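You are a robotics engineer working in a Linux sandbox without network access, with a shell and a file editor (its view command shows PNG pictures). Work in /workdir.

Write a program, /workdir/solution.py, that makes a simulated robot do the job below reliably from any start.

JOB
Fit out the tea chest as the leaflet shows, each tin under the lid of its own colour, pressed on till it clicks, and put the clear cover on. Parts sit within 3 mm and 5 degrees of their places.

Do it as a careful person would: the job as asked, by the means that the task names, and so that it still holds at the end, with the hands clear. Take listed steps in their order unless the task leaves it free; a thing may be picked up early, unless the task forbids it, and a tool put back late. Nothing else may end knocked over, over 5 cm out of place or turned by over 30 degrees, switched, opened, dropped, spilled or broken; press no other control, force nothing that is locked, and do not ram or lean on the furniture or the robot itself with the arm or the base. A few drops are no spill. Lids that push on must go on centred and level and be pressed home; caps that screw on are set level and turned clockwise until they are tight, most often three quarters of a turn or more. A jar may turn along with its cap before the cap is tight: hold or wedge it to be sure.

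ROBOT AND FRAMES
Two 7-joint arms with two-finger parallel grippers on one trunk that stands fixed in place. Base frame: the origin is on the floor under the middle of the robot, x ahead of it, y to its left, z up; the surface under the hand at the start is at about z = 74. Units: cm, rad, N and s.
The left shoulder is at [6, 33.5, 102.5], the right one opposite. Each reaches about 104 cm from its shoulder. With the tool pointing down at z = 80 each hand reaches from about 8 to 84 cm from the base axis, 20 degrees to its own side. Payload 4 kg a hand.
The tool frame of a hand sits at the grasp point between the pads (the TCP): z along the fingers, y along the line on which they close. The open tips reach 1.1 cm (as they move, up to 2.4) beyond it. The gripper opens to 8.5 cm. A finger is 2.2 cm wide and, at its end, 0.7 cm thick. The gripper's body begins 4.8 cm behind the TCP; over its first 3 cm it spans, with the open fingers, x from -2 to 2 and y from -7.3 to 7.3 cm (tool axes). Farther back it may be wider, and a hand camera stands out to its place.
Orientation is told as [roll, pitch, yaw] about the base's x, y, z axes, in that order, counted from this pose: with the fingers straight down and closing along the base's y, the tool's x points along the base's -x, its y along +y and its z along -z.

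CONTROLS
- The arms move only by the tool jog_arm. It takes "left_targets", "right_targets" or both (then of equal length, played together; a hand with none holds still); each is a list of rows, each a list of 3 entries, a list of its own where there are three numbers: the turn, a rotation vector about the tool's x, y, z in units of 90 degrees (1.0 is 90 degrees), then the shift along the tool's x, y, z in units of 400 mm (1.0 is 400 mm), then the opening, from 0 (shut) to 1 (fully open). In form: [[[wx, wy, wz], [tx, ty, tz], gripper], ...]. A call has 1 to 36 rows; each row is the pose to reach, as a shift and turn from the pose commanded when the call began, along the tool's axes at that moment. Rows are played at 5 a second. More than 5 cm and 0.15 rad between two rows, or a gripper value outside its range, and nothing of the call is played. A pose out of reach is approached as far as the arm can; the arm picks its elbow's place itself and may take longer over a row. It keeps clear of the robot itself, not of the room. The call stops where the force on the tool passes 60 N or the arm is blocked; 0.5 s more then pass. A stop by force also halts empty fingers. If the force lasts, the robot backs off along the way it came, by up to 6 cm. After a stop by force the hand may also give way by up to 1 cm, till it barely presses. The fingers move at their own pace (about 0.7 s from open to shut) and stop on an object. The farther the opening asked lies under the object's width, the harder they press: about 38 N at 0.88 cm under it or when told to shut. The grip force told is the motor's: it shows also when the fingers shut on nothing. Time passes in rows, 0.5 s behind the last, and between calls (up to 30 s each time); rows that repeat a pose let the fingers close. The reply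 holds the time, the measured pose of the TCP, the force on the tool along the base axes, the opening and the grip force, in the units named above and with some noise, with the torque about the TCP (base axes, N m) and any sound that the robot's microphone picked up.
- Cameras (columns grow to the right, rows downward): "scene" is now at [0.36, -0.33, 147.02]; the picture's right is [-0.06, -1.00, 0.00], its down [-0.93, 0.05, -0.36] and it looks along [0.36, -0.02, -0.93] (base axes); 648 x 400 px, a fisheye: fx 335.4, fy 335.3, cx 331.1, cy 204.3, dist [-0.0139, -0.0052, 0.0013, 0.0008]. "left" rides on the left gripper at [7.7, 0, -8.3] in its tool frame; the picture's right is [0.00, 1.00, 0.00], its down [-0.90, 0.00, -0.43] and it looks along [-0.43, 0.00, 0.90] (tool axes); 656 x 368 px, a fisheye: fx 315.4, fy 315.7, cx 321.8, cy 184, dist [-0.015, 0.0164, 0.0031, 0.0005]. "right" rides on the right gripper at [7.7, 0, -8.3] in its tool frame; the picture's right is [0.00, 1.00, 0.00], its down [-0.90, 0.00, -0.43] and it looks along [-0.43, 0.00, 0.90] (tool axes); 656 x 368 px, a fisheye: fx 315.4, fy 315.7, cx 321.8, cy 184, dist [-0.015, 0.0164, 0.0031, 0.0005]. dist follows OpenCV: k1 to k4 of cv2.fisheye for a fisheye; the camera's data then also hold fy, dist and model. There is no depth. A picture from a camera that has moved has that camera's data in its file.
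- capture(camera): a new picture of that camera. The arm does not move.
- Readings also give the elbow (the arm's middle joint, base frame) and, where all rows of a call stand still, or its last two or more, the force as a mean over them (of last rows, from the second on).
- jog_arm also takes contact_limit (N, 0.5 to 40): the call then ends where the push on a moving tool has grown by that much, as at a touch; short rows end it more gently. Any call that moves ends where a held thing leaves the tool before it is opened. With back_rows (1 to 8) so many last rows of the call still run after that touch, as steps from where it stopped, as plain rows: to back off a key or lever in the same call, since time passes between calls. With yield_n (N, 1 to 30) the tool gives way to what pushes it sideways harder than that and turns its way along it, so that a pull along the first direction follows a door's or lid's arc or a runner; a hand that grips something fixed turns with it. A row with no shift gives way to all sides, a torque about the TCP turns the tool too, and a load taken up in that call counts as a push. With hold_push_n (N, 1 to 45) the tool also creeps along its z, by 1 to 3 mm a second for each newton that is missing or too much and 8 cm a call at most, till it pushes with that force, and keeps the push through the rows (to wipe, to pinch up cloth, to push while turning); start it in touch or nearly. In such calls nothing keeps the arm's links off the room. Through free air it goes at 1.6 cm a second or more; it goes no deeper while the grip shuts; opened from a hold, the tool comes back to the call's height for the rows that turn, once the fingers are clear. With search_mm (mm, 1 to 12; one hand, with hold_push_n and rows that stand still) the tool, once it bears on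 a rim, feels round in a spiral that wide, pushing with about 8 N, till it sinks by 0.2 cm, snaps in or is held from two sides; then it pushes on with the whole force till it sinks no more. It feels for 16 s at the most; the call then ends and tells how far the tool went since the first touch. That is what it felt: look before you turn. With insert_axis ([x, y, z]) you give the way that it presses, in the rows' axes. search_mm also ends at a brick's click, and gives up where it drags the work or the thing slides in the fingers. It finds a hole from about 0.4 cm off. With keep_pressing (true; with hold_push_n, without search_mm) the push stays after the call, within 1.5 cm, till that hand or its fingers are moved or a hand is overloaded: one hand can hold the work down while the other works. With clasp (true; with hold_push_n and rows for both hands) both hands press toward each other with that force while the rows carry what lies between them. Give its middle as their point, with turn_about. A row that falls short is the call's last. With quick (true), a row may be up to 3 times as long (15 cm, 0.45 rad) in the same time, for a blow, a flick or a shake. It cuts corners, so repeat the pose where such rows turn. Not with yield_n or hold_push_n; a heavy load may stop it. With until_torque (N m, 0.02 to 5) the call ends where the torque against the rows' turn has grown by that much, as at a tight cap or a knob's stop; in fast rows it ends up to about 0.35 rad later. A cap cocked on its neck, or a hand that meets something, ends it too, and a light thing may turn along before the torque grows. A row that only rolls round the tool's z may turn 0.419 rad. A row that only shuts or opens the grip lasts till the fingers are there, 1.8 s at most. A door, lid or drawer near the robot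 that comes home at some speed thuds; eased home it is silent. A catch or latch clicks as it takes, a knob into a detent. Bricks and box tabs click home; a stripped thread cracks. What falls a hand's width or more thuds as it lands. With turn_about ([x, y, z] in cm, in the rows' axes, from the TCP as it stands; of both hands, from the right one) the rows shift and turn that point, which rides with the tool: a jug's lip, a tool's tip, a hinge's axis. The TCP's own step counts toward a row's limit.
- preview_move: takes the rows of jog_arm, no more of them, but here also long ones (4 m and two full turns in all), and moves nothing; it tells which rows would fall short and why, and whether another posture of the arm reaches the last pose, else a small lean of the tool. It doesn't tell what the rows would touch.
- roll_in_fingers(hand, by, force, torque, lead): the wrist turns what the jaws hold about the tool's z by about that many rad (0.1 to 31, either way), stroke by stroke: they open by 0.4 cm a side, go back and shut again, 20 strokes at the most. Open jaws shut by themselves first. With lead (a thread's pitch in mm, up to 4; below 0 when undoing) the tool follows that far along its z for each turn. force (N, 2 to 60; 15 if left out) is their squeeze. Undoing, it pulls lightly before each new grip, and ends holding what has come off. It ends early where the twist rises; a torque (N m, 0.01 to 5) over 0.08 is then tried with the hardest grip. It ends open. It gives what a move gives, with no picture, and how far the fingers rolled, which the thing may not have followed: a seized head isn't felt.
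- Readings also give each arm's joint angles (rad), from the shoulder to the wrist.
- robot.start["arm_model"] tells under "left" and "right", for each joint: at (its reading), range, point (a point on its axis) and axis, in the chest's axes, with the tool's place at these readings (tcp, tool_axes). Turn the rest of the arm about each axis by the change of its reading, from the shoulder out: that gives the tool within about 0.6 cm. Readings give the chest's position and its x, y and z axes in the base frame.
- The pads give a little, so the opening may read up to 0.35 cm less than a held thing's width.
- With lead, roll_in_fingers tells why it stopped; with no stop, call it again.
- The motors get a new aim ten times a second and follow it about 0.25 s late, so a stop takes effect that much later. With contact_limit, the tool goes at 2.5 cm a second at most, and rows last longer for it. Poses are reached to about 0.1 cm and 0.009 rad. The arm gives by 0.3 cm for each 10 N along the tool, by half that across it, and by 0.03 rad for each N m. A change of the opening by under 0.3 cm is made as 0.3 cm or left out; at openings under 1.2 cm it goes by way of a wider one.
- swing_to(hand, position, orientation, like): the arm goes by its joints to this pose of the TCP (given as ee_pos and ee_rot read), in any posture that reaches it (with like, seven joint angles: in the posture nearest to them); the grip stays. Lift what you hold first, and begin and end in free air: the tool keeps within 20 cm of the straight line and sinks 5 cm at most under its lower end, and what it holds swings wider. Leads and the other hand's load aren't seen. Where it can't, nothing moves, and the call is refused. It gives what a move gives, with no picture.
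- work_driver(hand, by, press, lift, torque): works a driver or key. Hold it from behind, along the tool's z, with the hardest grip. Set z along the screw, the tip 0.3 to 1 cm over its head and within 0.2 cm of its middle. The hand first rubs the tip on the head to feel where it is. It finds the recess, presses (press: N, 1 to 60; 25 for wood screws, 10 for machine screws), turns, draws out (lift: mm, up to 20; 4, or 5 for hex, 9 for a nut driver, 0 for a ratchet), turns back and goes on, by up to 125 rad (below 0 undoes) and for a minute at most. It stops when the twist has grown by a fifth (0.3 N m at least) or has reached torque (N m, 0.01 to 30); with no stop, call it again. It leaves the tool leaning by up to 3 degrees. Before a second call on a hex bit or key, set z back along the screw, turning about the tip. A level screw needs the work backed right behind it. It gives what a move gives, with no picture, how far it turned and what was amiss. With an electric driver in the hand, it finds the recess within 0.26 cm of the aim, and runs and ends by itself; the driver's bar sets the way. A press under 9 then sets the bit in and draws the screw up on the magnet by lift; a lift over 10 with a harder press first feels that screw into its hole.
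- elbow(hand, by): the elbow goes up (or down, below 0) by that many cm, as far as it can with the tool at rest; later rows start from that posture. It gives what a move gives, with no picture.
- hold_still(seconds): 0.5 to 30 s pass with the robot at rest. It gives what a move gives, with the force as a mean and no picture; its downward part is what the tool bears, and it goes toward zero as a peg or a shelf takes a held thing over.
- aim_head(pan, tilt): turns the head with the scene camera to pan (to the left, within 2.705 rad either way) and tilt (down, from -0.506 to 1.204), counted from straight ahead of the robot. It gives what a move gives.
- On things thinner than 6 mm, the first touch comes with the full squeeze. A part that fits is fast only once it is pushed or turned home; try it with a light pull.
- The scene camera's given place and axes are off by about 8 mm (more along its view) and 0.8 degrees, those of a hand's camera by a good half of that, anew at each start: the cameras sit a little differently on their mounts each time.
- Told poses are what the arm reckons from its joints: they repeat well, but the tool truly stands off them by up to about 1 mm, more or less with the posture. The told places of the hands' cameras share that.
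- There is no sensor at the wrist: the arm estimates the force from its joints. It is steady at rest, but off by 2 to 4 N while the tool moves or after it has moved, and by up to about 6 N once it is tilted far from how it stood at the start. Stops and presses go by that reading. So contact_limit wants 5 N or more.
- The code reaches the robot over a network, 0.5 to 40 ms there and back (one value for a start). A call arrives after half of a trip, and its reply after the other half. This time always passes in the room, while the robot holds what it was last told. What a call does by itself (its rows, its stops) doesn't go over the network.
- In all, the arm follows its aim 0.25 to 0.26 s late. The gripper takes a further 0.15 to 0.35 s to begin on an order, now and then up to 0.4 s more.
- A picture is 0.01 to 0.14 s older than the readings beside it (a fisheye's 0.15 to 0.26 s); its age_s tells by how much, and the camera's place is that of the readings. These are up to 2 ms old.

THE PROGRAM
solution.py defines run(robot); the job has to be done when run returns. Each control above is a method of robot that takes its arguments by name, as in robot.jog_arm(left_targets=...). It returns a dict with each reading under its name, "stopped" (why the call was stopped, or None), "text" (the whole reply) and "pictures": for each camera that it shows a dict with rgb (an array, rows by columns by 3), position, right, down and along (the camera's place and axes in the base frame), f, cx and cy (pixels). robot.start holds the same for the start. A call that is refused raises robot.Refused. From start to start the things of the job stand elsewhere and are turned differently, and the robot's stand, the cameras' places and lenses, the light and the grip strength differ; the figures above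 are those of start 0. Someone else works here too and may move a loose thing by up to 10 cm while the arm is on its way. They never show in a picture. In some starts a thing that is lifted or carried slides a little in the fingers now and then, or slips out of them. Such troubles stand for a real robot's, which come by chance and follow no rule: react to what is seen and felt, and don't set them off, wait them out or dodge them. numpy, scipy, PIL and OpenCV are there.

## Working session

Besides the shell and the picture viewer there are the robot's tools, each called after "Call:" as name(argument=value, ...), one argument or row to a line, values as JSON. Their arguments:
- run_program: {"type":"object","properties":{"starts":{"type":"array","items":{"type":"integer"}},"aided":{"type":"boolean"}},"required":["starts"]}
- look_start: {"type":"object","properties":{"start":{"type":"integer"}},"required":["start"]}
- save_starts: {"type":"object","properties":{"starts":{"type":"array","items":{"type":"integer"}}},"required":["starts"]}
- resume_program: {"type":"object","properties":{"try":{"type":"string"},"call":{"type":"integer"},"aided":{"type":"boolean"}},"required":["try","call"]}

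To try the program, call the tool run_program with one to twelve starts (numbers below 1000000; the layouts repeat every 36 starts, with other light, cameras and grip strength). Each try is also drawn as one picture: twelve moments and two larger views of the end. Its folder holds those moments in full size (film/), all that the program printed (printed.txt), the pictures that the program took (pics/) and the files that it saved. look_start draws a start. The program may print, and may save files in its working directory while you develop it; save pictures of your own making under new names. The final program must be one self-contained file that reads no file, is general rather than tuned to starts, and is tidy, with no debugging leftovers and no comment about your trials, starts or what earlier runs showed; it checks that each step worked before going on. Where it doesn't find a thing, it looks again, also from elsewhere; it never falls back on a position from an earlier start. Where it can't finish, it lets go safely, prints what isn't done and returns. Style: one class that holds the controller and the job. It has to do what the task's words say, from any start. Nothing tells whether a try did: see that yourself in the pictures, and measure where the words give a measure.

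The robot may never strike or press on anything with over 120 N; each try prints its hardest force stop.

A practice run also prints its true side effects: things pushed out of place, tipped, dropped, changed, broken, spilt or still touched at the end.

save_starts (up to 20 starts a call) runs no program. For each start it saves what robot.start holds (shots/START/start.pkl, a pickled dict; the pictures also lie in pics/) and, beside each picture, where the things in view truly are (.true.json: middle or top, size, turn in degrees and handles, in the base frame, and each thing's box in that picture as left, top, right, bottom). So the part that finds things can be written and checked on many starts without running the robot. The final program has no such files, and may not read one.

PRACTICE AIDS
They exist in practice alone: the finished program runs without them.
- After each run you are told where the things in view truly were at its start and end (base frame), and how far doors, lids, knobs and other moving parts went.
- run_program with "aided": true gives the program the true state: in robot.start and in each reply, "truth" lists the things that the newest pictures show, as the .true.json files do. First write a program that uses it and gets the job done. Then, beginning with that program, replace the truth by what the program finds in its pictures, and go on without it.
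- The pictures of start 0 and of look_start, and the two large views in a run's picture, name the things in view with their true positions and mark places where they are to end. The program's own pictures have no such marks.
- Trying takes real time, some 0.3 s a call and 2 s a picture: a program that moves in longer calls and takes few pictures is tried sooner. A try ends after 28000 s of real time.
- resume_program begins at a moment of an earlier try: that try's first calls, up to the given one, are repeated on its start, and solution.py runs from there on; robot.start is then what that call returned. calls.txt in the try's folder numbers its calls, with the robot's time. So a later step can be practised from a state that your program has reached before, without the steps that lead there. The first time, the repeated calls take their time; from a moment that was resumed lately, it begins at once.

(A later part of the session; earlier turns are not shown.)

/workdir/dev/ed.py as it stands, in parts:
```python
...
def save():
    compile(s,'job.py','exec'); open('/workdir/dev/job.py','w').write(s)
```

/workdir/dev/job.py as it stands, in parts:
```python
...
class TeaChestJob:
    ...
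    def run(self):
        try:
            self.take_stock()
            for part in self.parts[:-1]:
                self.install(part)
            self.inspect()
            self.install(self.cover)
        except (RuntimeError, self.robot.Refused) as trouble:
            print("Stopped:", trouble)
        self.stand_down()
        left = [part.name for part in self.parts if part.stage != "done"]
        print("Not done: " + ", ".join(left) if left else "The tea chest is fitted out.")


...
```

View /tmp/a.png

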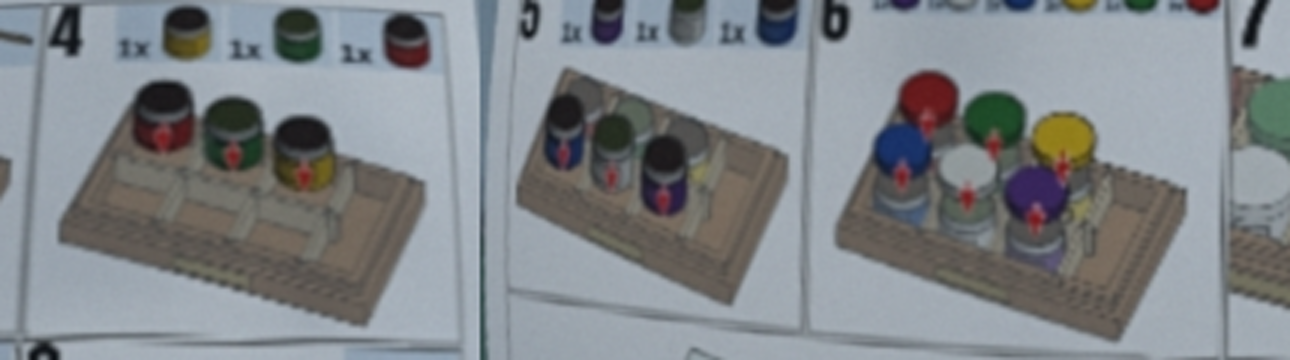

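```bash
cd /workdir; awk 'length>115 {print FILENAME":"NR": "length}' dev/job.py | wc -l; awk 'length>120 {print NR": "length": "$0}' dev/job.py; python3 -m pyflakes dev/job.py 2>&1 | head; python3 - <<'E'
import ast,re
src=open('/workdir/dev/job.py').read(); t=ast.parse(src)
names=[n.id for a in t.body if isinstance(a,ast.Assign) for x in a.targets for n in ast.walk(x) if isinstance(n,ast.Name)]
print('unused consts',[n for n in names if len(re.findall(r'\b'+n+r'\b',src))<2])
cls=[c for c in t.body if isinstance(c,ast.ClassDef)][0]
print('unused methods',[f.name for f in cls.body if isinstance(f,ast.FunctionDef) and len(re.findall(r'\.'+f.name+r'\b',src))<1])
print('no doc',[f.name for f in cls.body if isinstance(f,ast.FunctionDef) and not ast.get_docstring(f)])
for f in cls.body:
    if isinstance(f,ast.FunctionDef):
        st={n.id for n in ast.walk(f) if isinstance(n,ast.Name) and isinstance(n.ctx,ast.Store)}|{a.arg for a in f.args.args}
        ld={n.id for n in ast.walk(f) if isinstance(n,ast.Name) and isinstance(n.ctx,ast.Load)}
        u=st-ld-{'_'}
        if u: print(f.name,u)
E
cat dev/mk.py; cat dev/x5.py
```

```text
6
python3.13: No module named pyflakes
unused consts []
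unused methods ['__init__']
no doc ['__init__', 'frame', 'apply', 'raised', 'scenery', 'hidden', 'view_of', 'project', 'inside', 'sample', 'tool', 'posed', 'yaw', 'move', 'set_opening', 'locate_neighbours', 'reach_cost', 'surroundings', 'height_over', 'take_stock', 'run']
#!/usr/bin/env python3
# mk.py clean | dbg [only=a,b] [resume=RUN:CALL]
import sys,pickle,base64
src=open('/workdir/dev/job.py').read()
if sys.argv[1]!='clean':
    hook=open('/workdir/dev/hook.py').read()
    for a in sys.argv[2:]:
        k,v=a.split('=')
        if k=='only': hook=hook.replace('ONLY = None',f'ONLY = {v.split(",")!r}')
        if k=='resume':
            run,n=v.split(':')
            L=[b for b in pickle.load(open(f'/workdir/runs/{run}/log.pkl','rb')) if (d:=pickle.loads(b))['tag'] and d['n']==int(n)]
            hook=hook.replace('RESUME = None',f'RESUME = {base64.b64encode(L[0]).decode()!r}')
        if k=='extra': hook+=open(v).read()
    src+=hook
open('/workdir/solution.py','w').write(src)
compile(src,'solution.py','exec'); print('ok',len(src.split('\n')))

class Debug(Debug):
    """let parts go on the way to the chest, to practise the recovery"""
    CHANCE = 0.35
    def jog(self, hand, poses, **options):
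        part = self.held[hand]
        names = [fr.name for fr in traceback.extract_stack()]
        if part and "line_up" in names and "travel" in names and not hasattr(part, "let_go"):
            part.let_go = True
            rng = np.random.default_rng(int(time.time() * 1000))
            if rng.random() < self.CHANCE:
                poses = list(poses)
                k = int(rng.integers(0, max(1, len(poses) - 5)) * rng.choice([0.4, 1]))
                back, rows = inv(self.tool(hand)), []
                for i, p in enumerate(poses[:k + 4]):
                    step = back @ p
                    rows.append([(Rotation.from_matrix(step[:3, :3]).as_rotvec() / (PI / 2)).tolist(), (step[:3, 3] / 40).tolist(),
                                 float((self.opening[hand] if i < k else part.grasp.width + 0.8) / 8.5)])
                try:
                    self.state = self.robot.jog_arm(**{hand + "_targets": rows})
                    self.opening[hand] = part.grasp.width + 0.8
                    return False
                except self.robot.Refused:
                    pass
        return super().jog(hand, poses, **options)

    def install(self, part):
        try:
            super().install(part)
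        except RuntimeError as e:
            print("Stopped", e)
            if part.kind in HALF_LENGTH: raise
            part.pose = None
            if part.kind == "tin": self.lids[part.colour].stage = "done"
```

```bash
cd /workdir/runs; for d in 01[4-9]_* 02[0-9]_* 034_*; do if ! grep -q "let_go" $d/solution.py 2>/dev/null; then n=$(grep -c "LOST" $d/log.txt 2>/dev/null); echo -n "${d/_start/:}=$n "; fi; done; echo; df -h /workdir | tail -1; du -sh /workdir/runs
```

```text
014:1=0 014:2=1 014:4=0 014:5=0 014:7=0 014:9=2 015:10=0 015:3=0 015:8=0 016:0=0 016:11=0 017:0=0 017:10=1 017:11=1 017:3=0 017:6=0 017:7=0 017:8=0 019:1=1 019:2=1 019:4=1 019:5=2 020:2=0 021:4=0 022:5=0 023:36=0 023:39=1 023:42=2 023:43=0 023:44=0 023:45=0 023:46=0 023:47=1 024:12=0 024:13=1 024:14=0 024:37=0 024:38=0 024:40=1 024:41=1 024:44=0 025:15=0 025:16=0 025:17=1 025:18=0 025:19=0 025:20=0 025:21=0 025:22=0 025:23=0 025:41=0 026:41=2 027:41=0 028:41=0 029:48=0 029:49=2 029:50=0 029:51=0 029:52=0 029:53=0 029:54=0 029:55=1 029:56=0 029:57=0 034:123=0 034:126=0 034:158=1 034:159=0 034:58=0 034:59=3 034:73=0 034:78=1 034:79=0 034:80=0 
/dev/vda        252G  5.0G   77G   7% /
3.3G	/workdir/runs
```

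```bash
cd /workdir; cat > /tmp/e.py <<'E'
import sys; sys.path.insert(0,'/workdir/dev'); import ed; from ed import *
rep('''        except (RuntimeError, self.robot.Refused) as trouble:
            print("Stopped:", trouble)
''','''        except Exception as trouble:
            print("Stopped:", trouble)
''')
save()
E
grep -n "def run" -A22 dev/hook.py | head -60; grep -n "Trace\|except" dev/hook.py
```

```text
166:def run(robot):
167-    import io
168-    out, sys.stdout = sys.stdout, io.StringIO()
169-    job = Debug(robot)
170-    t0 = time.process_time()
171-    try:
172-        job.run()
173-    except Exception:
174-        traceback.print_exc(file=sys.stdout)
175-    print("calls", job.robot.n, "cpu", round(time.process_time() - t0), "robot time", job.robot.t)
176-    pickle.dump(job.log, open("log.pkl", "wb"))
177-    text, sys.stdout = sys.stdout.getvalue(), out
178-    open("log.txt", "w").write(text)
179-    print("\n".join(l for l in text.split("\n") if l and not l.startswith((" ", "===", "LOST"))) [-300:])
21:            except s.Refused as e:
22:                print(f"Traceback REFUSED {name} call {s.n}: {str(e)[:150]}"); raise
25:            if name == "swing_to": print(f"Traceback SWING call {s.n}")
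173:    except Exception:
```

```bash
cd /workdir; python3 /tmp/e.py; python3 - <<'E'
s=open('/workdir/dev/hook.py').read()
s=s.replace('''def run(robot):
    import io
''','''def _traced(name):
    inner = getattr(Debug, name)
    def wrapper(self, *a):
        try:
            return inner(self, *a)
        except RuntimeError:
            raise
        except Exception:
            traceback.print_exc(file=sys.stdout); raise
    setattr(Debug, name, wrapper)
for _n in ("install", "take_stock", "inspect"): _traced(_n)


def run(robot):
    import io
''')
open('/workdir/dev/hook.py','w').write(s)
E
sed -n 1,60p dev/hook.py; python3 dev/mk.py dbg extra=/workdir/dev/x5.py
```

```text
# ======================= DEBUG HOOK (dev only) =======================
import pickle, sys, time, base64, traceback
np.set_printoptions(precision=2, suppress=True, linewidth=200)
RESUME = None
ONLY = None
KEEP = ("mount", "held", "opening", "aim", "chest", "rack", "leaflet", "dividers", "tins", "lids", "scoop", "cover", "parts")


class Tap:
    def __init__(s, robot):
        s._r = robot; s.n = 0; s.start = robot.start; s.Refused = robot.Refused; s.truth = robot.start.get("truth"); s.t = 0

    def __getattr__(s, name):
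        f = getattr(s._r, name)
        def call(**kw):
            s.n += 1
            try:
                r = f(**kw)
            except s.Refused as e:
                print(f"Traceback REFUSED {name} call {s.n}: {str(e)[:150]}"); raise
            if r.get("truth"): s.truth = r["truth"]
            s.t = r.get("time_s", s.t)
            if name == "swing_to": print(f"Traceback SWING call {s.n}")
            if name not in ("capture", "preview_move"):
                hand = s.hand = "left" if "left_targets" in kw else "right" if "right_targets" in kw else kw.get("hand", s.__dict__.get("hand"))
                extra = {k: v for k, v in kw.items() if not k.endswith("_targets")}
                odd = [l for l in r["text"].split("\n") if not l.startswith(("time_s", "left_", "right_", "chest ", "head pan", "left joints allow", "right joints allow"))]
                who = [fr.name for fr in traceback.extract_stack() if fr.name not in ("call", "run", "jog", "<module>")][-2:]
                line = f"  [{s.n}] t{s.t:.0f} {'>'.join(who)} {name if name != 'jog_arm' else len(kw[hand + '_targets'])} {extra or ''}"
                if hand:
                    line += f" {hand[0].upper()} {np.array(r[hand + '_ee_pos'])} {np.round(r[hand + '_ee_rot'], 3).tolist()} F{r[hand + '_wrist_force']} w{r[hand + '_width']} g{r[hand + '_finger_force']}"
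                print(line + ("  !! " + " | ".join(odd).split("; the commanded")[0].replace("the force on the tool changed by as much as was asked", "touch") + "".join(" | " + o for o in odd[1:] if o.startswith("heard")) if odd else ""))
            return r
        return call


def fig(J, p):
    f = J.figures(p)
    return f"({f[0]:.2f} {f[1]:.2f} {f[2]:.2f} | {np.degrees(f[3]):.1f} {np.degrees(f[4]):.1f} {np.degrees(f[5]):.1f})"


class Debug(TeaChestJob):
    def __init__(self, robot):
        super().__init__(Tap(robot))
        self.log = []
        if RESUME:
            d = pickle.loads(base64.b64decode(RESUME))
            self.robot.n = d["n"]
            self.__dict__.update(d["job"])
            if "left_ee_pos" not in self.state:
                self.state = d["state"]
            self.resumed = True; self.table = self.apply(self.leaflet.pose, TABLE_FROM_LEAFLET)
            self.clicked = False
            for p in self.parts:
                p.__dict__.setdefault("fast", False); p.__dict__.setdefault("missed", [])

    def snapshot(self, tag, **more):
        job = {k: v for k, v in self.__dict__.items() if k not in ("robot", "state", "log", "resumed")}
ok 1986
```

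Call:
run_program(
  starts=[81,82,83,84,85,86,88,89],
  aided=true,
)

```text
start 81: the program ran to its end; ended at 1251 s after 602 calls; force stops 0; side effects: none; picture: runs/035_start81/film.png
truly, at the start (base frame, cm): tea chest middle [61.9, 0.3, 76.1], turned -92.0 degrees; short divider middle [71.0, 32.0, 77.5], turned -90.0 degrees; short divider middle [74.0, 32.0, 77.5], turned -90.0 degrees; short divider middle [77.0, 32.0, 77.5], turned -90.0 degrees; long divider middle [80.0, 32.0, 77.5], turned -90.0 degrees; red tea tin middle [57.0, 23.0, 76.6], turned -93.0 degrees; green tea tin middle [47.5, -2.5, 76.6], turned 180.0 degrees; yellow tea tin middle [71.7, 50.8, 76.6], turned -171.0 degrees; blue tea tin middle [59.5, 46.1, 76.6], turned -66.0 degrees; white tea tin middle [47.1, 12.0, 76.6], turned -57.0 degrees; purple tea tin middle [41.7, 29.3, 76.6], turned 16.0 degrees; tea scoop middle [77.0, 8.9, 75.1], turned 74.0 degrees; clear chest cover middle [86.3, -36.3, 77.0], turned -137.0 degrees; red tin lid middle [53.1, -42.1, 74.6], turned -136.0 degrees; green tin lid middle [75.8, -13.3, 74.6], turned 40.0 degrees; yellow tin lid middle [65.5, -41.2, 74.6], turned -163.0 degrees
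truly, at the end (base frame, cm): tea chest middle [61.9, 0.3, 76.1], turned -92.0 degrees; short divider middle [61.9, -0.6, 76.4], turned -2.0 degrees; short divider middle [61.6, -7.1, 76.4], turned 178.0 degrees; long divider middle [62.0, 2.1, 76.4], turned -92.0 degrees; green tea tin middle [65.2, 2.7, 77.3], turned 79.0 degrees; purple tea tin middle [58.5, -3.7, 77.3], turned -3.0 degrees; tea scoop middle [61.4, -9.8, 75.8], turned -92.0 degrees; clear chest cover middle [61.9, 0.4, 79.8], turned -93.0 degrees; red tin lid middle [65.6, 9.1, 79.6], turned -89.0 degrees; green tin lid middle [65.2, 2.7, 79.6], turned 54.0 degrees; yellow tin lid middle [65.1, -4.0, 79.6], turned -131.0 degrees; blue tin lid middle [59.0, 9.4, 79.6], turned -38.0 degrees; white tin lid middle [58.7, 2.8, 79.6], turned 29.0 degrees; purple tin lid middle [58.5, -3.7, 79.6], turned 84.0 degrees; drip grid middle [56.5, -72.0, 75.3], turned -90.0 degrees; drip pan middle [68.0, -72.0, 75.0], turned -90.0 degrees
The tea chest is fitted out.
calls 602 cpu 195 robot time 1251.2

start 82: the program ran to its end; ended at 938 s after 481 calls; force stops 0; side effects: none; picture: runs/035_start82/film.png
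truly, at the start (base frame, cm): tea chest middle [40.8, -3.4, 76.1], turned 178.0 degrees; short divider middle [70.8, 26.5, 77.5], turned -96.0 degrees; short divider middle [73.8, 26.2, 77.5], turned -96.0 degrees; short divider middle [76.7, 25.9, 77.5], turned -96.0 degrees; long divider middle [79.7, 25.5, 77.5], turned -96.0 degrees; red tea tin middle [51.7, 27.9, 76.6], turned 19.0 degrees; green tea tin middle [59.9, 18.8, 76.6], turned 70.0 degrees; yellow tea tin middle [50.9, 12.0, 76.6], turned 147.0 degrees; blue tea tin middle [41.9, 34.9, 76.6], turned -80.0 degrees; white tea tin middle [63.3, 36.5, 76.6], turned 145.0 degrees; purple tea tin middle [72.3, 11.4, 76.6], turned 97.0 degrees; tea scoop middle [67.0, 0.0, 75.1], turned 117.0 degrees; clear chest cover middle [83.3, -32.7, 77.0], turned 7.0 degrees; red tin lid middle [56.1, -33.8, 74.6], turned -60.0 degrees; green tin lid middle [62.2, -20.4, 74.6], turned 84.0 degrees; yellow tin lid middle [38.5, -22.2, 74.6], turned 106.0 degrees
truly, at the end (base frame, cm): tea chest middle [40.8, -3.4, 76.1], turned 178.0 degrees; short divider middle [46.3, -3.6, 76.4], turned -92.0 degrees; short divider middle [39.8, -3.4, 76.4], turned -92.0 degrees; short divider middle [33.4, -3.1, 76.4], turned 88.0 degrees; long divider middle [42.6, -3.5, 76.4], turned 178.0 degrees; red tea tin middle [49.6, -7.0, 77.3], turned -26.0 degrees; green tea tin middle [43.0, -6.7, 77.3], turned 153.0 degrees; yellow tea tin middle [36.6, -6.6, 77.3], turned 110.0 degrees; blue tea tin middle [49.8, -0.5, 77.3], turned -124.0 degrees; white tea tin middle [43.4, -0.3, 77.3], turned 96.0 degrees; purple tea tin middle [36.9, 0.1, 77.3], turned 69.0 degrees; tea scoop middle [30.6, -2.9, 75.8], turned 178.0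 degrees; clear chest cover middle [40.7, -3.4, 79.8], turned -3.0 degrees; red tin lid middle [49.6, -7.0, 79.6], turned -24.0 degrees; green tin lid middle [43.0, -6.7, 79.6], turned 110.0 degrees; yellow tin lid middle [36.6, -6.6, 79.6], turned 132.0 degrees
The tea chest is fitted out.
calls 481 cpu 151 robot time 937.7

start 83: the program ran to its end; ended at 1182 s after 601 calls; force stops 0; side effects: none; picture: runs/035_start83/film.png
truly, at the start (base frame, cm): tea chest middle [44.1, -11.7, 76.1], turned -179.0 degrees; short divider middle [56.2, 20.9, 77.5], turned -112.0 degrees; short divider middle [59.0, 19.7, 77.5], turned -112.0 degrees; short divider middle [61.7, 18.6, 77.5], turned -112.0 degrees; long divider middle [64.5, 17.5, 77.5], turned -112.0 degrees; red tea tin middle [67.0, 40.7, 76.6], turned 94.0 degrees; green tea tin middle [73.9, 10.1, 76.6], turned -96.0 degrees; yellow tea tin middle [40.9, 13.8, 76.6], turned 79.0 degrees; blue tea tin middle [42.4, 38.7, 76.6], turned 100.0 degrees; white tea tin middle [51.7, 3.8, 76.6], turned -58.0 degrees; purple tea tin middle [37.3, 26.5, 76.6], turned 91.0 degrees; tea scoop middle [68.7, -1.1, 75.1], turned 12.0 degrees; clear chest cover middle [79.6, -47.1, 77.0], turned -106.0 degrees; red tin lid middle [55.0, -26.1, 74.6], turned -147.0 degrees; green tin lid middle [35.1, -43.1, 74.6], turned -112.0 degrees; yellow tin lid middle [71.0, -16.4, 74.6], turned 158.0 degrees
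truly, at the end (base frame, cm): tea chest middle [44.1, -11.7, 76.1], turned -179.0 degrees; short divider middle [49.8, -11.6, 76.4], turned 91.0 degrees; short divider middle [43.3, -11.7, 76.4], turned -89.0 degrees; short divider middle [36.8, -11.9, 76.4], turned 91.0 degrees; long divider middle [46.1, -11.7, 76.4], turned -179.0 degrees; red tea tin middle [53.1, -14.9, 77.3], turned 34.0 degrees; green tea tin middle [46.5, -14.9, 77.3], turned -51.0 degrees; yellow tea tin middle [40.1, -15.1, 77.3], turned 59.0 degrees; blue tea tin middle [53.0, -8.3, 77.3], turned 48.0 degrees; white tea tin middle [46.5, -8.5, 77.3], turned -69.0 degrees; purple tea tin middle [40.0, -8.6, 77.3], turned 47.0 degrees; tea scoop middle [34.0, -11.7, 75.8], turned -179.0 degrees; clear chest cover middle [44.1, -11.7, 79.8], turned 1.0 degrees; red tin lid middle [53.1, -14.9, 79.6], turned -152.0 degrees; green tin lid middle [46.5, -14.9, 79.6], turned -78.0 degrees; yellow tin lid middle [40.1, -15.1, 79.6], turned 174.0 degrees
The tea chest is fitted out.
calls 601 cpu 194 robot time 1181.7

start 84: the program ran to its end; ended at 1457 s after 689 calls; force stops 0; side effects: none; picture: runs/035_start84/film.png
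truly, at the start (base frame, cm): tea chest middle [56.2, 3.8, 76.1], turned -85.0 degrees; short divider middle [66.0, 32.0, 77.5], turned -90.0 degrees; short divider middle [69.0, 32.0, 77.5], turned -90.0 degrees; short divider middle [72.0, 32.0, 77.5], turned -90.0 degrees; long divider middle [75.0, 32.0, 77.5], turned -90.0 degrees; red tea tin middle [46.7, 24.8, 76.6], turned 26.0 degrees; green tea tin middle [55.9, 38.5, 76.6], turned -88.0 degrees; yellow tea tin middle [56.4, 50.4, 76.6], turned -135.0 degrees; blue tea tin middle [37.6, 32.7, 76.6], turned -52.0 degrees; white tea tin middle [66.2, 50.9, 76.6], turned 3.0 degrees; purple tea tin middle [71.2, 12.1, 76.6], turned 83.0 degrees; tea scoop middle [36.5, 10.6, 75.1], turned 75.0 degrees; clear chest cover middle [78.9, -36.1, 77.0], turned 63.0 degrees; red tin lid middle [43.5, -36.2, 74.6], turned -72.0 degrees; green tin lid middle [52.5, -29.7, 74.6], turned 127.0 degrees; yellow tin lid middle [72.8, -6.2, 74.6], turned 94.0 degrees
truly, at the end (base frame, cm): tea chest middle [56.0, 3.8, 76.1], turned -84.0 degrees; short divider middle [55.4, 9.4, 76.4], turned -174.0 degrees; short divider middle [56.1, 2.9, 76.4], turned -174.0 degrees; short divider middle [56.9, -3.5, 76.4], turned -174.0 degrees; long divider middle [55.8, 5.7, 76.4], turned -83.0 degrees; red tea tin middle [58.2, 13.0, 77.3], turned 16.0 degrees; green tea tin middle [59.0, 6.5, 77.3], turned -168.0 degrees; yellow tea tin middle [59.8, 0.0, 77.3], turned 70.0 degrees; blue tea tin middle [51.9, 12.3, 77.3], turned -71.0 degrees; white tea tin middle [52.5, 5.8, 77.3], turned -44.0 degrees; purple tea tin middle [53.3, -0.7, 77.3], turned 97.0 degrees; tea scoop middle [57.0, -6.2, 75.8], turned -83.0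 degrees; clear chest cover middle [56.0, 3.8, 79.8], turned 96.0 degrees; red tin lid middle [58.2, 13.0, 79.6], turned 120.0 degrees; green tin lid middle [59.0, 6.5, 79.6], turned 162.0 degrees; yellow tin lid middle [59.8, 0.0, 79.6], turned 98.0 degrees
The tea chest is fitted out.
calls 689 cpu 280 robot time 1456.8

start 85: the program ran to its end; ended at 911 s after 479 calls; force stops 0; side effects: none; picture: runs/035_start85/film.png
truly, at the start (base frame, cm): tea chest middle [51.0, 2.3, 76.1], turned 174.0 degrees; short divider middle [67.1, 22.3, 77.5], turned -88.0 degrees; short divider middle [70.1, 22.4, 77.5], turned -88.0 degrees; short divider middle [73.1, 22.5, 77.5], turned -88.0 degrees; long divider middle [76.1, 22.6, 77.5], turned -88.0 degrees; red tea tin middle [50.8, 23.4, 76.6], turned -69.0 degrees; green tea tin middle [31.6, 40.5, 76.6], turned 10.0 degrees; yellow tea tin middle [55.5, 33.0, 76.6], turned -72.0 degrees; blue tea tin middle [57.4, 41.6, 76.6], turned 8.0 degrees; white tea tin middle [44.6, 37.1, 76.6], turned 101.0 degrees; purple tea tin middle [56.4, 50.0, 76.6], turned -99.0 degrees; tea scoop middle [71.0, 6.6, 75.1], turned 165.0 degrees; clear chest cover middle [79.4, -33.0, 77.0], turned 14.0 degrees; red tin lid middle [42.6, -38.6, 74.6], turned -58.0 degrees; green tin lid middle [52.8, -29.9, 74.6], turned 3.0 degrees; yellow tin lid middle [67.2, -13.1, 74.6], turned -13.0 degrees
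truly, at the end (base frame, cm): tea chest middle [51.0, 2.3, 76.1], turned 174.0 degrees; short divider middle [56.6, 1.7, 76.4], turned -96.0 degrees; short divider middle [50.1, 2.4, 76.4], turned -96.0 degrees; short divider middle [43.7, 3.1, 76.4], turned -96.0 degrees; long divider middle [52.9, 2.1, 76.4], turned 174.0 degrees; red tea tin middle [59.6, -1.9, 77.3], turned -99.0 degrees; green tea tin middle [53.1, -1.2, 77.3], turned 62.0 degrees; yellow tea tin middle [46.5, -0.5, 77.3], turned -118.0 degrees; blue tea tin middle [60.2, 4.7, 77.3], turned -34.0 degrees; white tea tin middle [53.8, 5.2, 77.3], turned 68.0 degrees; purple tea tin middle [47.3, 6.0, 77.3], turned -149.0 degrees; tea scoop middle [40.9, 3.5, 75.8], turned 174.0 degrees; clear chest cover middle [50.9, 2.4, 79.8], turned -6.0 degrees; red tin lid middle [59.6, -1.9, 79.6], turned -19.0 degrees; green tin lid middle [53.1, -1.2, 79.6], turned 30.0 degrees; yellow tin lid middle [46.5, -0.5, 79.6], turned 8.0 degrees
The tea chest is fitted out.
calls 479 cpu 121 robot time 911.5

start 86: the program ran to its end; ended at 1283 s after 631 calls; force stops 0; side effects: none; picture: runs/035_start86/film.png
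truly, at the start (base frame, cm): tea chest middle [44.7, -1.8, 76.1], turned -180.0 degrees; short divider middle [66.0, 22.0, 77.5], turned -90.0 degrees; short divider middle [69.0, 22.0, 77.5], turned -90.0 degrees; short divider middle [72.0, 22.0, 77.5], turned -90.0 degrees; long divider middle [75.0, 22.0, 77.5], turned -90.0 degrees; red tea tin middle [29.3, 17.9, 76.6], turned 60.0 degrees; green tea tin middle [65.6, 2.6, 76.6], turned -105.0 degrees; yellow tea tin middle [84.1, 23.9, 76.6], turned -13.0 degrees; blue tea tin middle [59.1, 39.2, 76.6], turned 20.0 degrees; white tea tin middle [51.7, 13.8, 76.6], turned 12.0 degrees; purple tea tin middle [67.4, 37.7, 76.6], turned 95.0 degrees; tea scoop middle [68.7, -10.3, 75.1], turned -153.0 degrees; clear chest cover middle [70.9, -44.1, 77.0], turned -91.0 degrees; red tin lid middle [46.4, -48.0, 74.6], turned 54.0 degrees; green tin lid middle [57.0, -52.2, 74.6], turned -83.0 degrees; yellow tin lid middle [50.9, -26.1, 74.6], turned -34.0 degrees
truly, at the end (base frame, cm): tea chest middle [44.7, -1.8, 76.1], turned -180.0 degrees; short divider middle [50.3, -1.8, 76.4], turned -90.0 degrees; short divider middle [43.8, -1.8, 76.4], turned -90.0 degrees; short divider middle [37.3, -1.8, 76.4], turned -90.0 degrees; long divider middle [46.6, -1.8, 76.4], turned -180.0 degrees; red tea tin middle [53.6, -5.1, 77.3], turned 55.0 degrees; green tea tin middle [47.2, -5.0, 77.3], turned -126.0 degrees; yellow tea tin middle [40.5, -5.1, 77.3], turned -50.0 degrees; blue tea tin middle [53.6, 1.5, 77.3], turned -24.0 degrees; white tea tin middle [47.1, 1.5, 77.3], turned 0.0 degrees; purple tea tin middle [40.6, 1.5, 77.3], turned 42.0 degrees; tea scoop middle [34.5, -1.7, 75.8], turned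 -180.0 degrees; clear chest cover middle [48.7, -8.2, 79.9], turned -162.0 degrees; red tin lid middle [53.6, -5.1, 79.6], turned 40.0 degrees; green tin lid middle [47.2, -5.0, 79.6], turned -36.0 degrees; yellow tin lid middle [40.5, -5.1, 79.6], turned -3.0 degrees
Stopped the cover is not to be found
Not done: cover
calls 631 cpu 229 robot time 1283.0

start 88: the program ran to its end; ended at 945 s after 495 calls; force stops 0; side effects: none; picture: runs/035_start88/film.png
truly, at the start (base frame, cm): tea chest middle [59.1, 1.9, 76.1], turned -92.0 degrees; short divider middle [63.3, 35.6, 77.5], turned -73.0 degrees; short divider middle [66.2, 36.5, 77.5], turned -73.0 degrees; short divider middle [69.1, 37.4, 77.5], turned -73.0 degrees; long divider middle [71.9, 38.3, 77.5], turned -73.0 degrees; red tea tin middle [41.7, 35.8, 76.6], turned 43.0 degrees; green tea tin middle [37.2, 20.8, 76.6], turned -25.0 degrees; yellow tea tin middle [55.1, 39.4, 76.6], turned -28.0 degrees; blue tea tin middle [51.1, 22.4, 76.6], turned -134.0 degrees; white tea tin middle [50.2, 31.0, 76.6], turned 88.0 degrees; purple tea tin middle [60.7, 51.8, 76.6], turned 9.0 degrees; tea scoop middle [72.6, 8.3, 75.1], turned -24.0 degrees; clear chest cover middle [77.1, -36.3, 77.0], turned -53.0 degrees; red tin lid middle [55.6, -31.9, 74.6], turned 77.0 degrees; green tin lid middle [53.6, -45.8, 74.6], turned -178.0 degrees; yellow tin lid middle [40.6, -14.2, 74.6], turned -151.0 degrees
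truly, at the end (base frame, cm): tea chest middle [59.1, 1.9, 76.1], turned -92.0 degrees; short divider middle [59.3, 7.5, 76.4], turned 178.0 degrees; short divider middle [59.2, 1.0, 76.4], turned 178.0 degrees; short divider middle [58.9, -5.5, 76.4], turned -2.0 degrees; long divider middle [59.2, 3.8, 76.4], turned -92.0 degrees; red tea tin middle [62.7, 10.6, 77.3], turned 18.0 degrees; green tea tin middle [62.5, 4.2, 77.3], turned -32.0 degrees; yellow tea tin middle [62.4, -2.4, 77.3], turned -62.0 degrees; blue tea tin middle [56.2, 10.8, 77.3], turned -148.0 degrees; white tea tin middle [56.0, 4.3, 77.3], turned 71.0 degrees; purple tea tin middle [55.8, -2.2, 77.3], turned -47.0 degrees; tea scoop middle [58.7, -8.3, 75.8], turned -93.0 degrees; clear chest cover middle [59.2, 1.9, 79.8], turned -92.0 degrees; red tin lid middle [62.7, 10.6, 79.6], turned 108.0 degrees; green tin lid middle [62.5, 4.2, 79.6], turned -122.0 degrees; yellow tin lid middle [62.4, -2.4, 79.6], turned -149.0 degrees
The tea chest is fitted out.
calls 495 cpu 112 robot time 945.0

start 89: the program ran to its end; ended at 1331 s after 640 calls; force stops 0; side effects: none; picture: runs/035_start89/film.png
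truly, at the start (base frame, cm): tea chest middle [57.3, -7.8, 76.1], turned -87.0 degrees; short divider middle [66.0, 22.0, 77.5], turned -90.0 degrees; short divider middle [69.0, 22.0, 77.5], turned -90.0 degrees; short divider middle [72.0, 22.0, 77.5], turned -90.0 degrees; long divider middle [75.0, 22.0, 77.5], turned -90.0 degrees; red tea tin middle [57.6, 28.2, 76.6], turned 165.0 degrees; green tea tin middle [43.8, 30.6, 76.6], turned -50.0 degrees; yellow tea tin middle [35.3, 5.0, 76.6], turned -178.0 degrees; blue tea tin middle [52.2, 41.4, 76.6], turned -53.0 degrees; white tea tin middle [50.0, 16.3, 76.6], turned -59.0 degrees; purple tea tin middle [64.3, 37.1, 76.6], turned -146.0 degrees; tea scoop middle [72.4, -5.4, 75.1], turned 178.0 degrees; clear chest cover middle [75.1, -47.0, 77.0], turned -92.0 degrees; red tin lid middle [37.8, -15.6, 74.6], turned 48.0 degrees; green tin lid middle [71.7, -25.1, 74.6], turned 89.0 degrees; yellow tin lid middle [42.4, 3.8, 74.6], turned 87.0 degrees
truly, at the end (base frame, cm): tea chest middle [57.3, -7.9, 76.1], turned -87.0 degrees; short divider middle [57.0, -2.3, 76.4], turned -177.0 degrees; short divider middle [57.4, -8.8, 76.4], turned -177.0 degrees; short divider middle [57.7, -15.3, 76.4], turned -177.0 degrees; long divider middle [57.3, -6.0, 76.4], turned -87.0 degrees; red tea tin middle [60.2, 1.2, 77.3], turned 132.0 degrees; green tea tin middle [60.5, -5.4, 77.3], turned -86.0 degrees; yellow tea tin middle [60.8, -11.9, 77.3], turned 151.0 degrees; blue tea tin middle [53.7, 0.7, 77.3], turned -86.0 degrees; white tea tin middle [55.8, 18.5, 76.6], turned -41.0 degrees; purple tea tin middle [54.4, -12.3, 77.3], turned 174.0 degrees; tea scoop middle [57.7, -18.1, 75.8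], turned -87.0 degrees; clear chest cover middle [75.1, -47.0, 77.0], turned -92.0 degrees; red tin lid middle [60.2, 1.2, 79.6], turned 40.0 degrees; green tin lid middle [60.5, -5.4, 79.6], turned -81.0 degrees; yellow tin lid middle [60.8, -11.9, 79.6], turned 92.0 degrees
or: unsupported operand type(s) for +: 'NoneType' and 'str'
Traceback (most recent call last):
TypeError: unsupported operand type(s) for +: 'NoneType' and 'str'
Stopped: unsupported operand type(s) for +: 'NoneType' and 'str'
Not done: white tin, white lid, cover
calls 640 cpu 240 robot time 1331.1
```

```bash
cd /workdir; dev/sum.sh 035_start89 | cut -c1-170; grep -n -m1 -B30 "^Traceback (most" runs/035_start89/log.txt | cut -c1-220 | tail -60; grep -n -m1 -A16 "^Traceback (most" runs/035_start89/log.txt | cut -c1-200
```

```text
#### 035_start89
   LOST short divider call 59 at (61.86 11.00 90.28 | 50.3 -0.0 -179.8)
   FOUND short divider call 67 tilt 90 (59.09 16.91 74.25 | 78.6 0.0 90.0) err[-0.04 -0.02  0.05] -0.4deg truetilt 90
   FETCH left cost 7.9 w3.4 o5.8 g2.8 z[ 0. -0. -1.] pass 0.5
   FOUND short divider call 92 tilt 0 (31.29 19.43 74.00 | -105.2 -0.0 -0.0) err[-0.01 -0.07  0.  ] -0.2deg
   LOST long divider call 148 at (73.21 19.12 90.36 | -90.1 -0.1 179.9)
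   FOUND long divider call 156 tilt 1 (74.89 22.07 75.85 | -90.2 -0.2 -0.6) err[ 0.01 -0.03  0.05] -0.2deg
   LOST blue tin call 230 at (52.75 24.54 92.43 | -18.0 -0.2 179.9)
   FOUND blue tin call 238 tilt 0 (52.22 31.40 74.00 | 89.3 0.0 0.0) err[ 0.02 -0.    0.  ]
   MISSED blue tin call 245
   LOST white tin call 271 at (53.49 -2.65 92.20 | -40.3 0.0 -179.9)
   Stopped the white tin is not to be found
   LOST green lid call 422 at (60.33 -9.91 89.57 | 50.0 -0.1 179.6)
   FOUND green lid call 438 tilt 180 (73.07 -16.84 75.30 | -141.2 0.0 180.0) err[-0.03  0.16  0.05] truetilt 180
   FETCH right cost 11.3 w5.5 o7.9 g2.3 z[ 0.26  0.04 -0.97] pass 4.3
   FOUND green lid call 464 tilt 0 (36.26 -17.99 74.00 | 9.1 0.0 0.0) err[-0.04  0.01  0.05]
   LOST yellow lid call 492 at (44.64 1.80 88.43 | -23.6 -0.1 180.0)
   FOUND yellow lid call 502 tilt 0 (42.47 3.81 74.00 | -11.7 0.0 0.0) err[-0.03  0.01  0.05]
   LOST purple lid call 563 at (39.12 -6.63 88.51 | 64.0 -0.2 -179.8)
   FOUND purple lid call 571 tilt 0 (36.91 -5.14 74.00 | 35.3 0.0 -0.0)
   LOST scoop call 606 at (67.81 -5.53 90.13 | -66.5 -11.6 174.9)
   FOUND scoop call 615 tilt 0 (70.48 -5.31 74.00 | -91.9 0.0 -0.0) err[-0.12  0.09  0.  ] -0.9deg
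   Traceback (most recent call last):
   Traceback (most recent call last):
   Stopped: unsupported operand type(s) for +: 'NoneType' and 'str'
  short@51 L13 PD1 .07; long@140 L9 .06; blue tin@221 L11 .13; white tin@263 L41 ; green lid@414 L17 PD2 .05; yellow lid@484 L11 .20/.06; purple lid@555 L10 .12; scoop@59
1361-    fit scoop 0.89 (57.85 -18.01 74.75 | 4.0 -0.0 0.0) err[0.15 0.09 0.05] 1.0deg shift (0.00 0.00 0.00 | 0.0 -0.0 0.0)
1362-    fit scoop 0.90 (57.85 -18.00 74.75 | 3.9 -0.0 0.0) err[0.15 0.1  0.05] 0.9deg shift (0.00 0.00 0.00 | 0.0 -0.0 0.0)
1363-    fit scoop 0.89 (57.85 -18.01 74.75 | 4.0 -0.0 0.0) err[0.15 0.09 0.05] 1.0deg shift (0.00 0.00 0.00 | 0.0 -0.0 0.0)
1364-    fit scoop 0.44 (57.02 -17.96 75.12 | 2.7 -0.0 0.0) err[-0.68  0.14  0.42] -0.3deg shift (0.00 0.00 0.00 | 0.0 -0.0 0.0)
1365-    fit scoop 0.39 (57.08 -17.95 75.14 | 2.8 -0.0 0.0) err[-0.62  0.15  0.44] -0.2deg shift (0.00 0.00 0.00 | 0.0 -0.0 0.0)
1366-    fit scoop 0.53 (58.82 -17.88 74.84 | 4.5 -0.0 0.0) err[1.12 0.22 0.14] 1.5deg shift (0.00 0.00 0.00 | 0.0 -0.0 0.0)
1367-    fit scoop 0.44 (58.88 -17.88 74.87 | 4.3 -0.0 0.0) err[1.18 0.22 0.17] 1.3deg shift (0.00 0.00 0.00 | 0.0 -0.0 0.0)
1368-    fit scoop 0.94 (57.85 -18.00 74.75 | 4.0 -0.0 0.0) err[0.15 0.1  0.05] 1.0deg shift (0.00 0.00 0.00 | 0.0 -0.0 0.0)
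1369-    fit scoop 0.90 (57.85 -18.01 74.75 | 4.0 -0.0 0.0) err[0.15 0.09 0.05] 1.0deg shift (0.00 0.00 0.00 | 0.0 -0.0 0.0)
1370-    fit scoop 0.99 (57.85 -18.00 74.75 | 4.0 -0.0 0.0) err[0.15 0.1  0.05] 1.0deg shift (0.00 0.00 0.00 | 0.0 -0.0 0.0)
1371-    fit scoop 0.90 (57.85 -18.01 74.75 | 4.0 -0.0 0.0) err[0.15 0.09 0.05] 1.0deg shift (0.00 0.00 0.00 | 0.0 -0.0 0.0)
1372-    fit scoop 0.59 (58.01 -17.80 75.12 | 5.5 -0.0 0.0) err[0.31 0.3  0.42] 2.5deg shift (0.00 0.00 0.00 | 0.0 -0.0 0.0)
1373-    fit scoop 0.45 (57.99 -17.90 75.03 | 4.1 -0.0 0.0) err[0.29 0.2  0.33] 1.1deg shift (0.00 0.00 0.00 | 0.0 -0.0 0.0)
1374-    fit scoop 0.48 (57.18 -17.80 74.99 | 8.1 -0.0 0.0) err[-0.52  0.3   0.29] 5.1deg shift (0.00 0.00 0.00 | 0.0 -0.0 0.0)
1375-    fit scoop 0.36 (57.22 -17.83 75.04 | 7.0 -0.0 0.0) err[-0.48  0.27  0.34] 4.0deg shift (0.00 0.00 0.00 | 0.0 -0.0 0.0)
1376-    fit scoop 0.53 (58.74 -17.76 74.94 | 6.6 -0.0 0.0) err[1.04 0.34 0.24] 3.6deg shift (0.00 0.00 0.00 | 0.0 -0.0 0.0)
1377-    fit scoop 0.43 (58.80 -17.84 74.86 | 5.4 -0.0 0.0) err[1.1  0.26 0.16] 2.4deg shift (0.00 0.00 0.00 | 0.0 -0.0 0.0)
1378-    fit scoop 0.43 (57.77 -17.04 74.79 | 2.0 -0.0 0.0) err[0.07 1.06 0.09] -1.0deg shift (0.00 0.00 0.00 | 0.0 -0.0 0.0)
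1379-    fit scoop 0.26 (57.74 -17.10 74.70 | 1.4 -0.0 0.0) err[ 0.04  1.   -0.  ] -1.6deg shift (0.00 0.00 0.00 | 0.0 -0.0 0.0)
1380-    fit scoop 0.45 (57.34 -17.01 74.90 | 2.2 -0.0 0.0) err[-0.36  1.09  0.2 ] -0.8deg shift (0.00 0.00 0.00 | 0.0 -0.0 0.0)
1381-    fit scoop 0.24 (57.31 -16.98 74.94 | 2.6 -0.0 0.0) err[-0.39  1.12  0.24] -0.4deg shift (0.00 0.00 0.00 | 0.0 -0.0 0.0)
1382-    fit scoop 0.52 (58.24 -16.74 75.23 | 4.0 -0.0 0.0) err[0.54 1.36 0.53] 1.0deg shift (0.00 0.00 0.00 | 0.0 -0.0 0.0)
1383-    fit scoop 0.36 (58.23 -16.69 75.31 | 4.1 -0.0 0.0) err[0.53 1.41 0.61] 1.1deg shift (0.00 0.00 0.00 | 0.0 -0.0 0.0)
1384-    fit scoop 0.45 (56.92 -17.01 74.75 | 4.3 -0.0 0.0) err[-0.78  1.09  0.05] 1.3deg shift (0.00 0.00 0.00 | 0.0 -0.0 0.0)
1385-    fit scoop 0.33 (56.93 -17.01 74.78 | 4.0 -0.0 0.0) err[-0.77  1.09  0.08] 1.0deg shift (0.00 0.00 0.00 | 0.0 -0.0 0.0)
1386-    fit scoop 0.44 (58.88 -16.96 74.68 | 2.9 -0.0 0.0) err[ 1.18  1.14 -0.02] -0.1deg shift (0.00 0.00 0.00 | 0.0 -0.0 0.0)
1387-    fit scoop 0.35 (58.87 -16.95 74.73 | 2.9 -0.0 0.0) err[1.17 1.15 0.03] -0.1deg shift (0.00 0.00 0.00 | 0.0 -0.0 0.0)
1388-    offset scoop 0.04,-0.00 (10.18 -0.03 0.75 | 90.6 -0.0 0.0)
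1389-=== white lid (call 639)
1390-  [640] t1331 park>travel 23  R [ 40.92 -50.99  97.08] [0.003, 0.002, -3.14] F[0.9, -0.6, 0.6] w8.51 g0.0
1391:Traceback (most recent call last):
1391:Traceback (most recent call last):
1392-  File "solution.py", line 1929, in wrapper
1393-    return inner(self, *a)
1394-  File "solution.py", line 1914, in install
1395-    return super().install(part)
1396-           ~~~~~~~~~~~~~~~^^^^^^
1397-  File "solution.py", line 1727, in install
1398-    self.check(part)
1399-    ~~~~~~~~~~^^^^^^
1400-  File "solution.py", line 1660, in check
1401-    self.take_over(part.hand)
1402-    ~~~~~~~~~~~~~~^^^^^^^^^^^
1403-  File "solution.py", line 926, in take_over
1404-    if self.contorted(hand):
1405-       ~~~~~~~~~~~~~~^^^^^^
1406-  File "solution.py", line 911, in contorted
1407-    joints = self.state[hand + "_joint angles"]
```

```bash
cd /workdir; grep -n -A200 "^=== cover" runs/035_start86/log.txt | grep -v "survey\|look scene" | cut -c1-200 | head -50
```

```text
1188:=== cover (call 506)
1189-    plan cover right cost 1.2 pick (70.03 -42.97 81.15 | -85.2 -0.0 0.0)
1190-  [507] t1032 approach>travel 17  R [ 70.15 -42.88  87.64] [-0.002, 0.0, -1.477] F[2.0, 1.2, -1.6] w8.53 g0.1
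1191-  [508] look right (approach)
1192-    search cover 0.93 (70.76 -43.78 74.00 | -92.7 -0.0 0.0) err[-0.14  0.32  0.  ] -1.7deg
1193-    fit cover 1.00 (70.89 -43.99 74.00 | -91.6 -0.0 0.0) err[-0.01  0.11  0.  ] -0.6deg
1194-    fit cover 1.00 (70.89 -43.99 74.00 | -91.6 -0.0 0.0) err[-0.01  0.11  0.  ] -0.6deg
1195-    plan cover right cost 1.1 pick (70.89 -43.99 81.15 | -91.6 -0.0 0.0)
1196-  [509] t1035 grab>travel 5  R [ 70.88 -44.05  83.58] [-0.003, 0.0, -1.6] F[0.8, 1.5, -0.4] w3.43 g0.1
1197-  [510] t1036 grab>move 5 {'contact_limit': 10} R [ 70.87 -43.96  81.07] [0.002, 0.0, -1.6] F[1.3, 0.8, -0.7] w3.43 g0.0
1198-  [511] t1038 grab>set_opening 2  R [ 70.87 -43.96  81.07] [0.002, 0.0, -1.599] F[1.2, 0.1, 0.5] w1.4 g32.8
1199-  [512] t1039 pick>move 3  R [ 70.83 -43.94  83.06] [0.001, 0.001, -1.6] F[1.6, 0.8, -6.8] w1.4 g32.9
1200-  [513] t1043 line_up>travel 19  R [49.78 -1.77 90.7 ] [0.004, 0.005, -3.14] F[1.3, 1.5, -1.3] w2.16 g0.0
1201-  [514] t1044 holds>move 2  R [49.77 -1.76 94.63] [0.004, 0.005, -3.14] F[-0.2, 1.9, -1.6] w2.16 g0.1
1202-LOST cover call 514 at (49.77 -1.76 94.63 | 0.1 -0.3 179.8)
1211-    search_fallen cover 0.43 (48.94 -9.56 86.88 | 19.1 -2.1 -175.2) err[ 0.26 -1.18  3.99] 1.1deg truetilt 24
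1212-   FOUND cover call 522 tilt 2 (49.16 -9.02 76.40 | 19.1 -2.1 0.0) err[ 0.36 -0.95 -0.5 ] 1.1deg truetilt 24
1213-   FETCH right cost 1.7 w1.4 o3.8 g1.2 z[ 0.03  0.01 -1.  ]
1214-  [523] t1072 grab>travel 21  R [50.43 -8.58 88.39] [0.004, 0.035, -2.81] F[-0.1, 1.8, -2.4] w3.81 g0.0
1215-  [524] t1075 grab>move 11 {'contact_limit': 10} R [50.52 -8.56 84.17] [0.002, 0.033, -2.808] F[1.5, 0.4, 0.5] w3.81 g0.1  !! stopped in row 11 (right hand): touch
1216-  [525] t1076 grab>move 3  R [50.46 -8.54 88.37] [-0.005, 0.038, -2.81] F[0.0, 0.8, -3.1] w3.81 g0.2
1217-   MISSED cover call 525
1226-    search_fallen cover 0.19 (49.25 -10.79 86.61 | -161.6 3.6 160.0) err[ 0.39 -1.56  3.9 ] 0.4deg truetilt 24
1227-  [534] t1102 park>travel 24  R [ 40.97 -51.    97.04] [-0.002, -0.002, -3.14] F[0.8, 0.0, -1.8] w8.53 g0.0
1228-  [535] t1103 find_fallen>head_views aim_head {'pan': 0, 'tilt': 1.0} R [ 40.97 -51.    97.04] [-0.002, -0.002, -3.138] F[1.1, 0.1, -1.9] w8.53 g0.2
1229-  [536] t1104 find_fallen>head_views hold_still {'seconds': 0.5} R [ 40.97 -51.    97.04] [-0.002, -0.002, -3.138] F[0.9, 0.0, -1.9] w8.53 g0.0
1231-  [538] t1105 find_fallen>head_views aim_head {'pan': 0.3, 'tilt': 0.9} R [ 40.97 -51.    97.04] [-0.002, -0.002, -3.138] F[0.9, 0.1, -1.8] w8.53 g0.0
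1232-  [539] t1106 find_fallen>head_views hold_still {'seconds': 0.5} R [ 40.97 -51.    97.04] [-0.002, -0.002, -3.138] F[1.0, 0.1, -2.0] w8.53 g0.1
1234-  [541] t1108 find_fallen>head_views aim_head {'pan': -0.3, 'tilt': 0.9} R [ 40.96 -51.01  97.04] [-0.002, -0.002, -3.138] F[1.0, 0.0, -2.0] w8.53 g0.0
1235-  [542] t1109 find_fallen>head_views hold_still {'seconds': 0.5} R [ 40.97 -51.    97.04] [-0.002, -0.002, -3.138] F[1.1, 0.0, -1.8] w8.53 g0.0
1237-  [544] t1110 find_fallen>head_views aim_head {'pan': 0, 'tilt': 1.2} R [ 40.96 -51.01  97.04] [-0.002, -0.002, -3.138] F[1.0, 0.1, -1.9] w8.53 g0.0
1238-  [545] t1111 find_fallen>head_views hold_still {'seconds': 0.5} R [ 40.97 -51.    97.04] [-0.002, -0.002, -3.138] F[1.0, 0.2, -1.9] w8.53 g0.1
1240-    search_fallen cover 0.21 (14.60 38.47 80.15 | -114.4 -62.8 -132.1) err[-32.81  44.12  -0.67] 47.6deg truetilt 24
1249-    search_fallen cover 0.18 (24.71 56.61 77.07 | 97.0 46.3 0.4) err[-24.23  66.97  -0.75] 79.0deg truetilt 24
1250-  [555] t1144 park>travel 24  L [41.03 51.   96.92] [-0.003, -0.004, -3.142] F[1.3, -1.0, 2.2] w8.48 g0.1
1251-  [556] t1145 find_fallen>head_views aim_head {'pan': 0, 'tilt': 1.0} L [41.02 51.   96.92] [-0.003, -0.004, -3.142] F[1.4, -0.9, 2.2] w8.48 g0.1
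1252-  [557] t1146 find_fallen>head_views hold_still {'seconds': 0.5} L [41.02 51.   96.92] [-0.003, -0.004, -3.142] F[1.5, -0.9, 2.2] w8.48 g0.2
1254-  [559] t1148 find_fallen>head_views aim_head {'pan': 0.3, 'tilt': 0.9} L [41.02 51.   96.92] [-0.003, -0.004, -3.142] F[1.3, -0.9, 2.2] w8.48 g0.0
1255-  [560] t1149 find_fallen>head_views hold_still {'seconds': 0.5} L [41.02 51.   96.92] [-0.003, -0.004, -3.142] F[1.4, -0.8, 2.1] w8.48 g0.0
1257-  [562] t1150 find_fallen>head_views aim_head {'pan': -0.3, 'tilt': 0.9} L [41.02 51.   96.92] [-0.003, -0.004, -3.142] F[1.6, -0.9, 2.3] w8.48 g0.1
1258-  [563] t1151 find_fallen>head_views hold_still {'seconds': 0.5} L [41.02 51.   96.92] [-0.003, -0.004, -3.142] F[1.3, -1.0, 2.3] w8.48 g0.0
1260-  [565] t1152 find_fallen>head_views aim_head {'pan': 0, 'tilt': 1.2} L [41.02 51.   96.92] [-0.003, -0.004, -3.142] F[1.5, -1.0, 2.3] w8.48 g0.1
1261-  [566] t1153 find_fallen>head_views hold_still {'seconds': 0.5} L [41.02 51.   96.92] [-0.003, -0.004, -3.142] F[1.5, -0.9, 2.3] w8.48 g0.1
1263-    search_fallen cover 0.12 (13.58 38.30 78.26 | -115.3 -62.4 -113.8) err[-33.1   44.35  -2.21] 46.7deg truetilt 24
1272-    search_fallen cover 0.20 (24.63 55.70 77.03 | -81.1 -46.5 -11.9) err[-23.79  66.09  -0.85] 80.9deg truetilt 24
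1273-  [576] t1188 park>travel 24  L [40.86 51.13 97.03] [0.002, -0.002, -3.136] F[1.7, -0.3, -0.7] w8.48 g0.1
1274-  [577] t1189 find_fallen>head_views aim_head {'pan': 0, 'tilt': 1.0} L [40.86 51.13 97.02] [0.002, -0.002, -3.136] F[1.6, -0.2, -0.8] w8.48 g0.1
1275-  [578] t1190 find_fallen>head_views hold_still {'seconds': 0.5} L [40.86 51.13 97.02] [0.002, -0.002, -3.136] F[1.5, -0.3, -0.6] w8.48 g0.0
1277-  [580] t1191 find_fallen>head_views aim_head {'pan': 0.3, 'tilt': 0.9} L [40.86 51.13 97.02] [0.002, -0.002, -3.136] F[1.6, -0.3, -0.8] w8.48 g0.1
1278-  [581] t1192 find_fallen>head_views hold_still {'seconds': 0.5} L [40.86 51.13 97.02] [0.002, -0.002, -3.136] F[1.8, -0.3, -0.8] w8.48 g0.0
```

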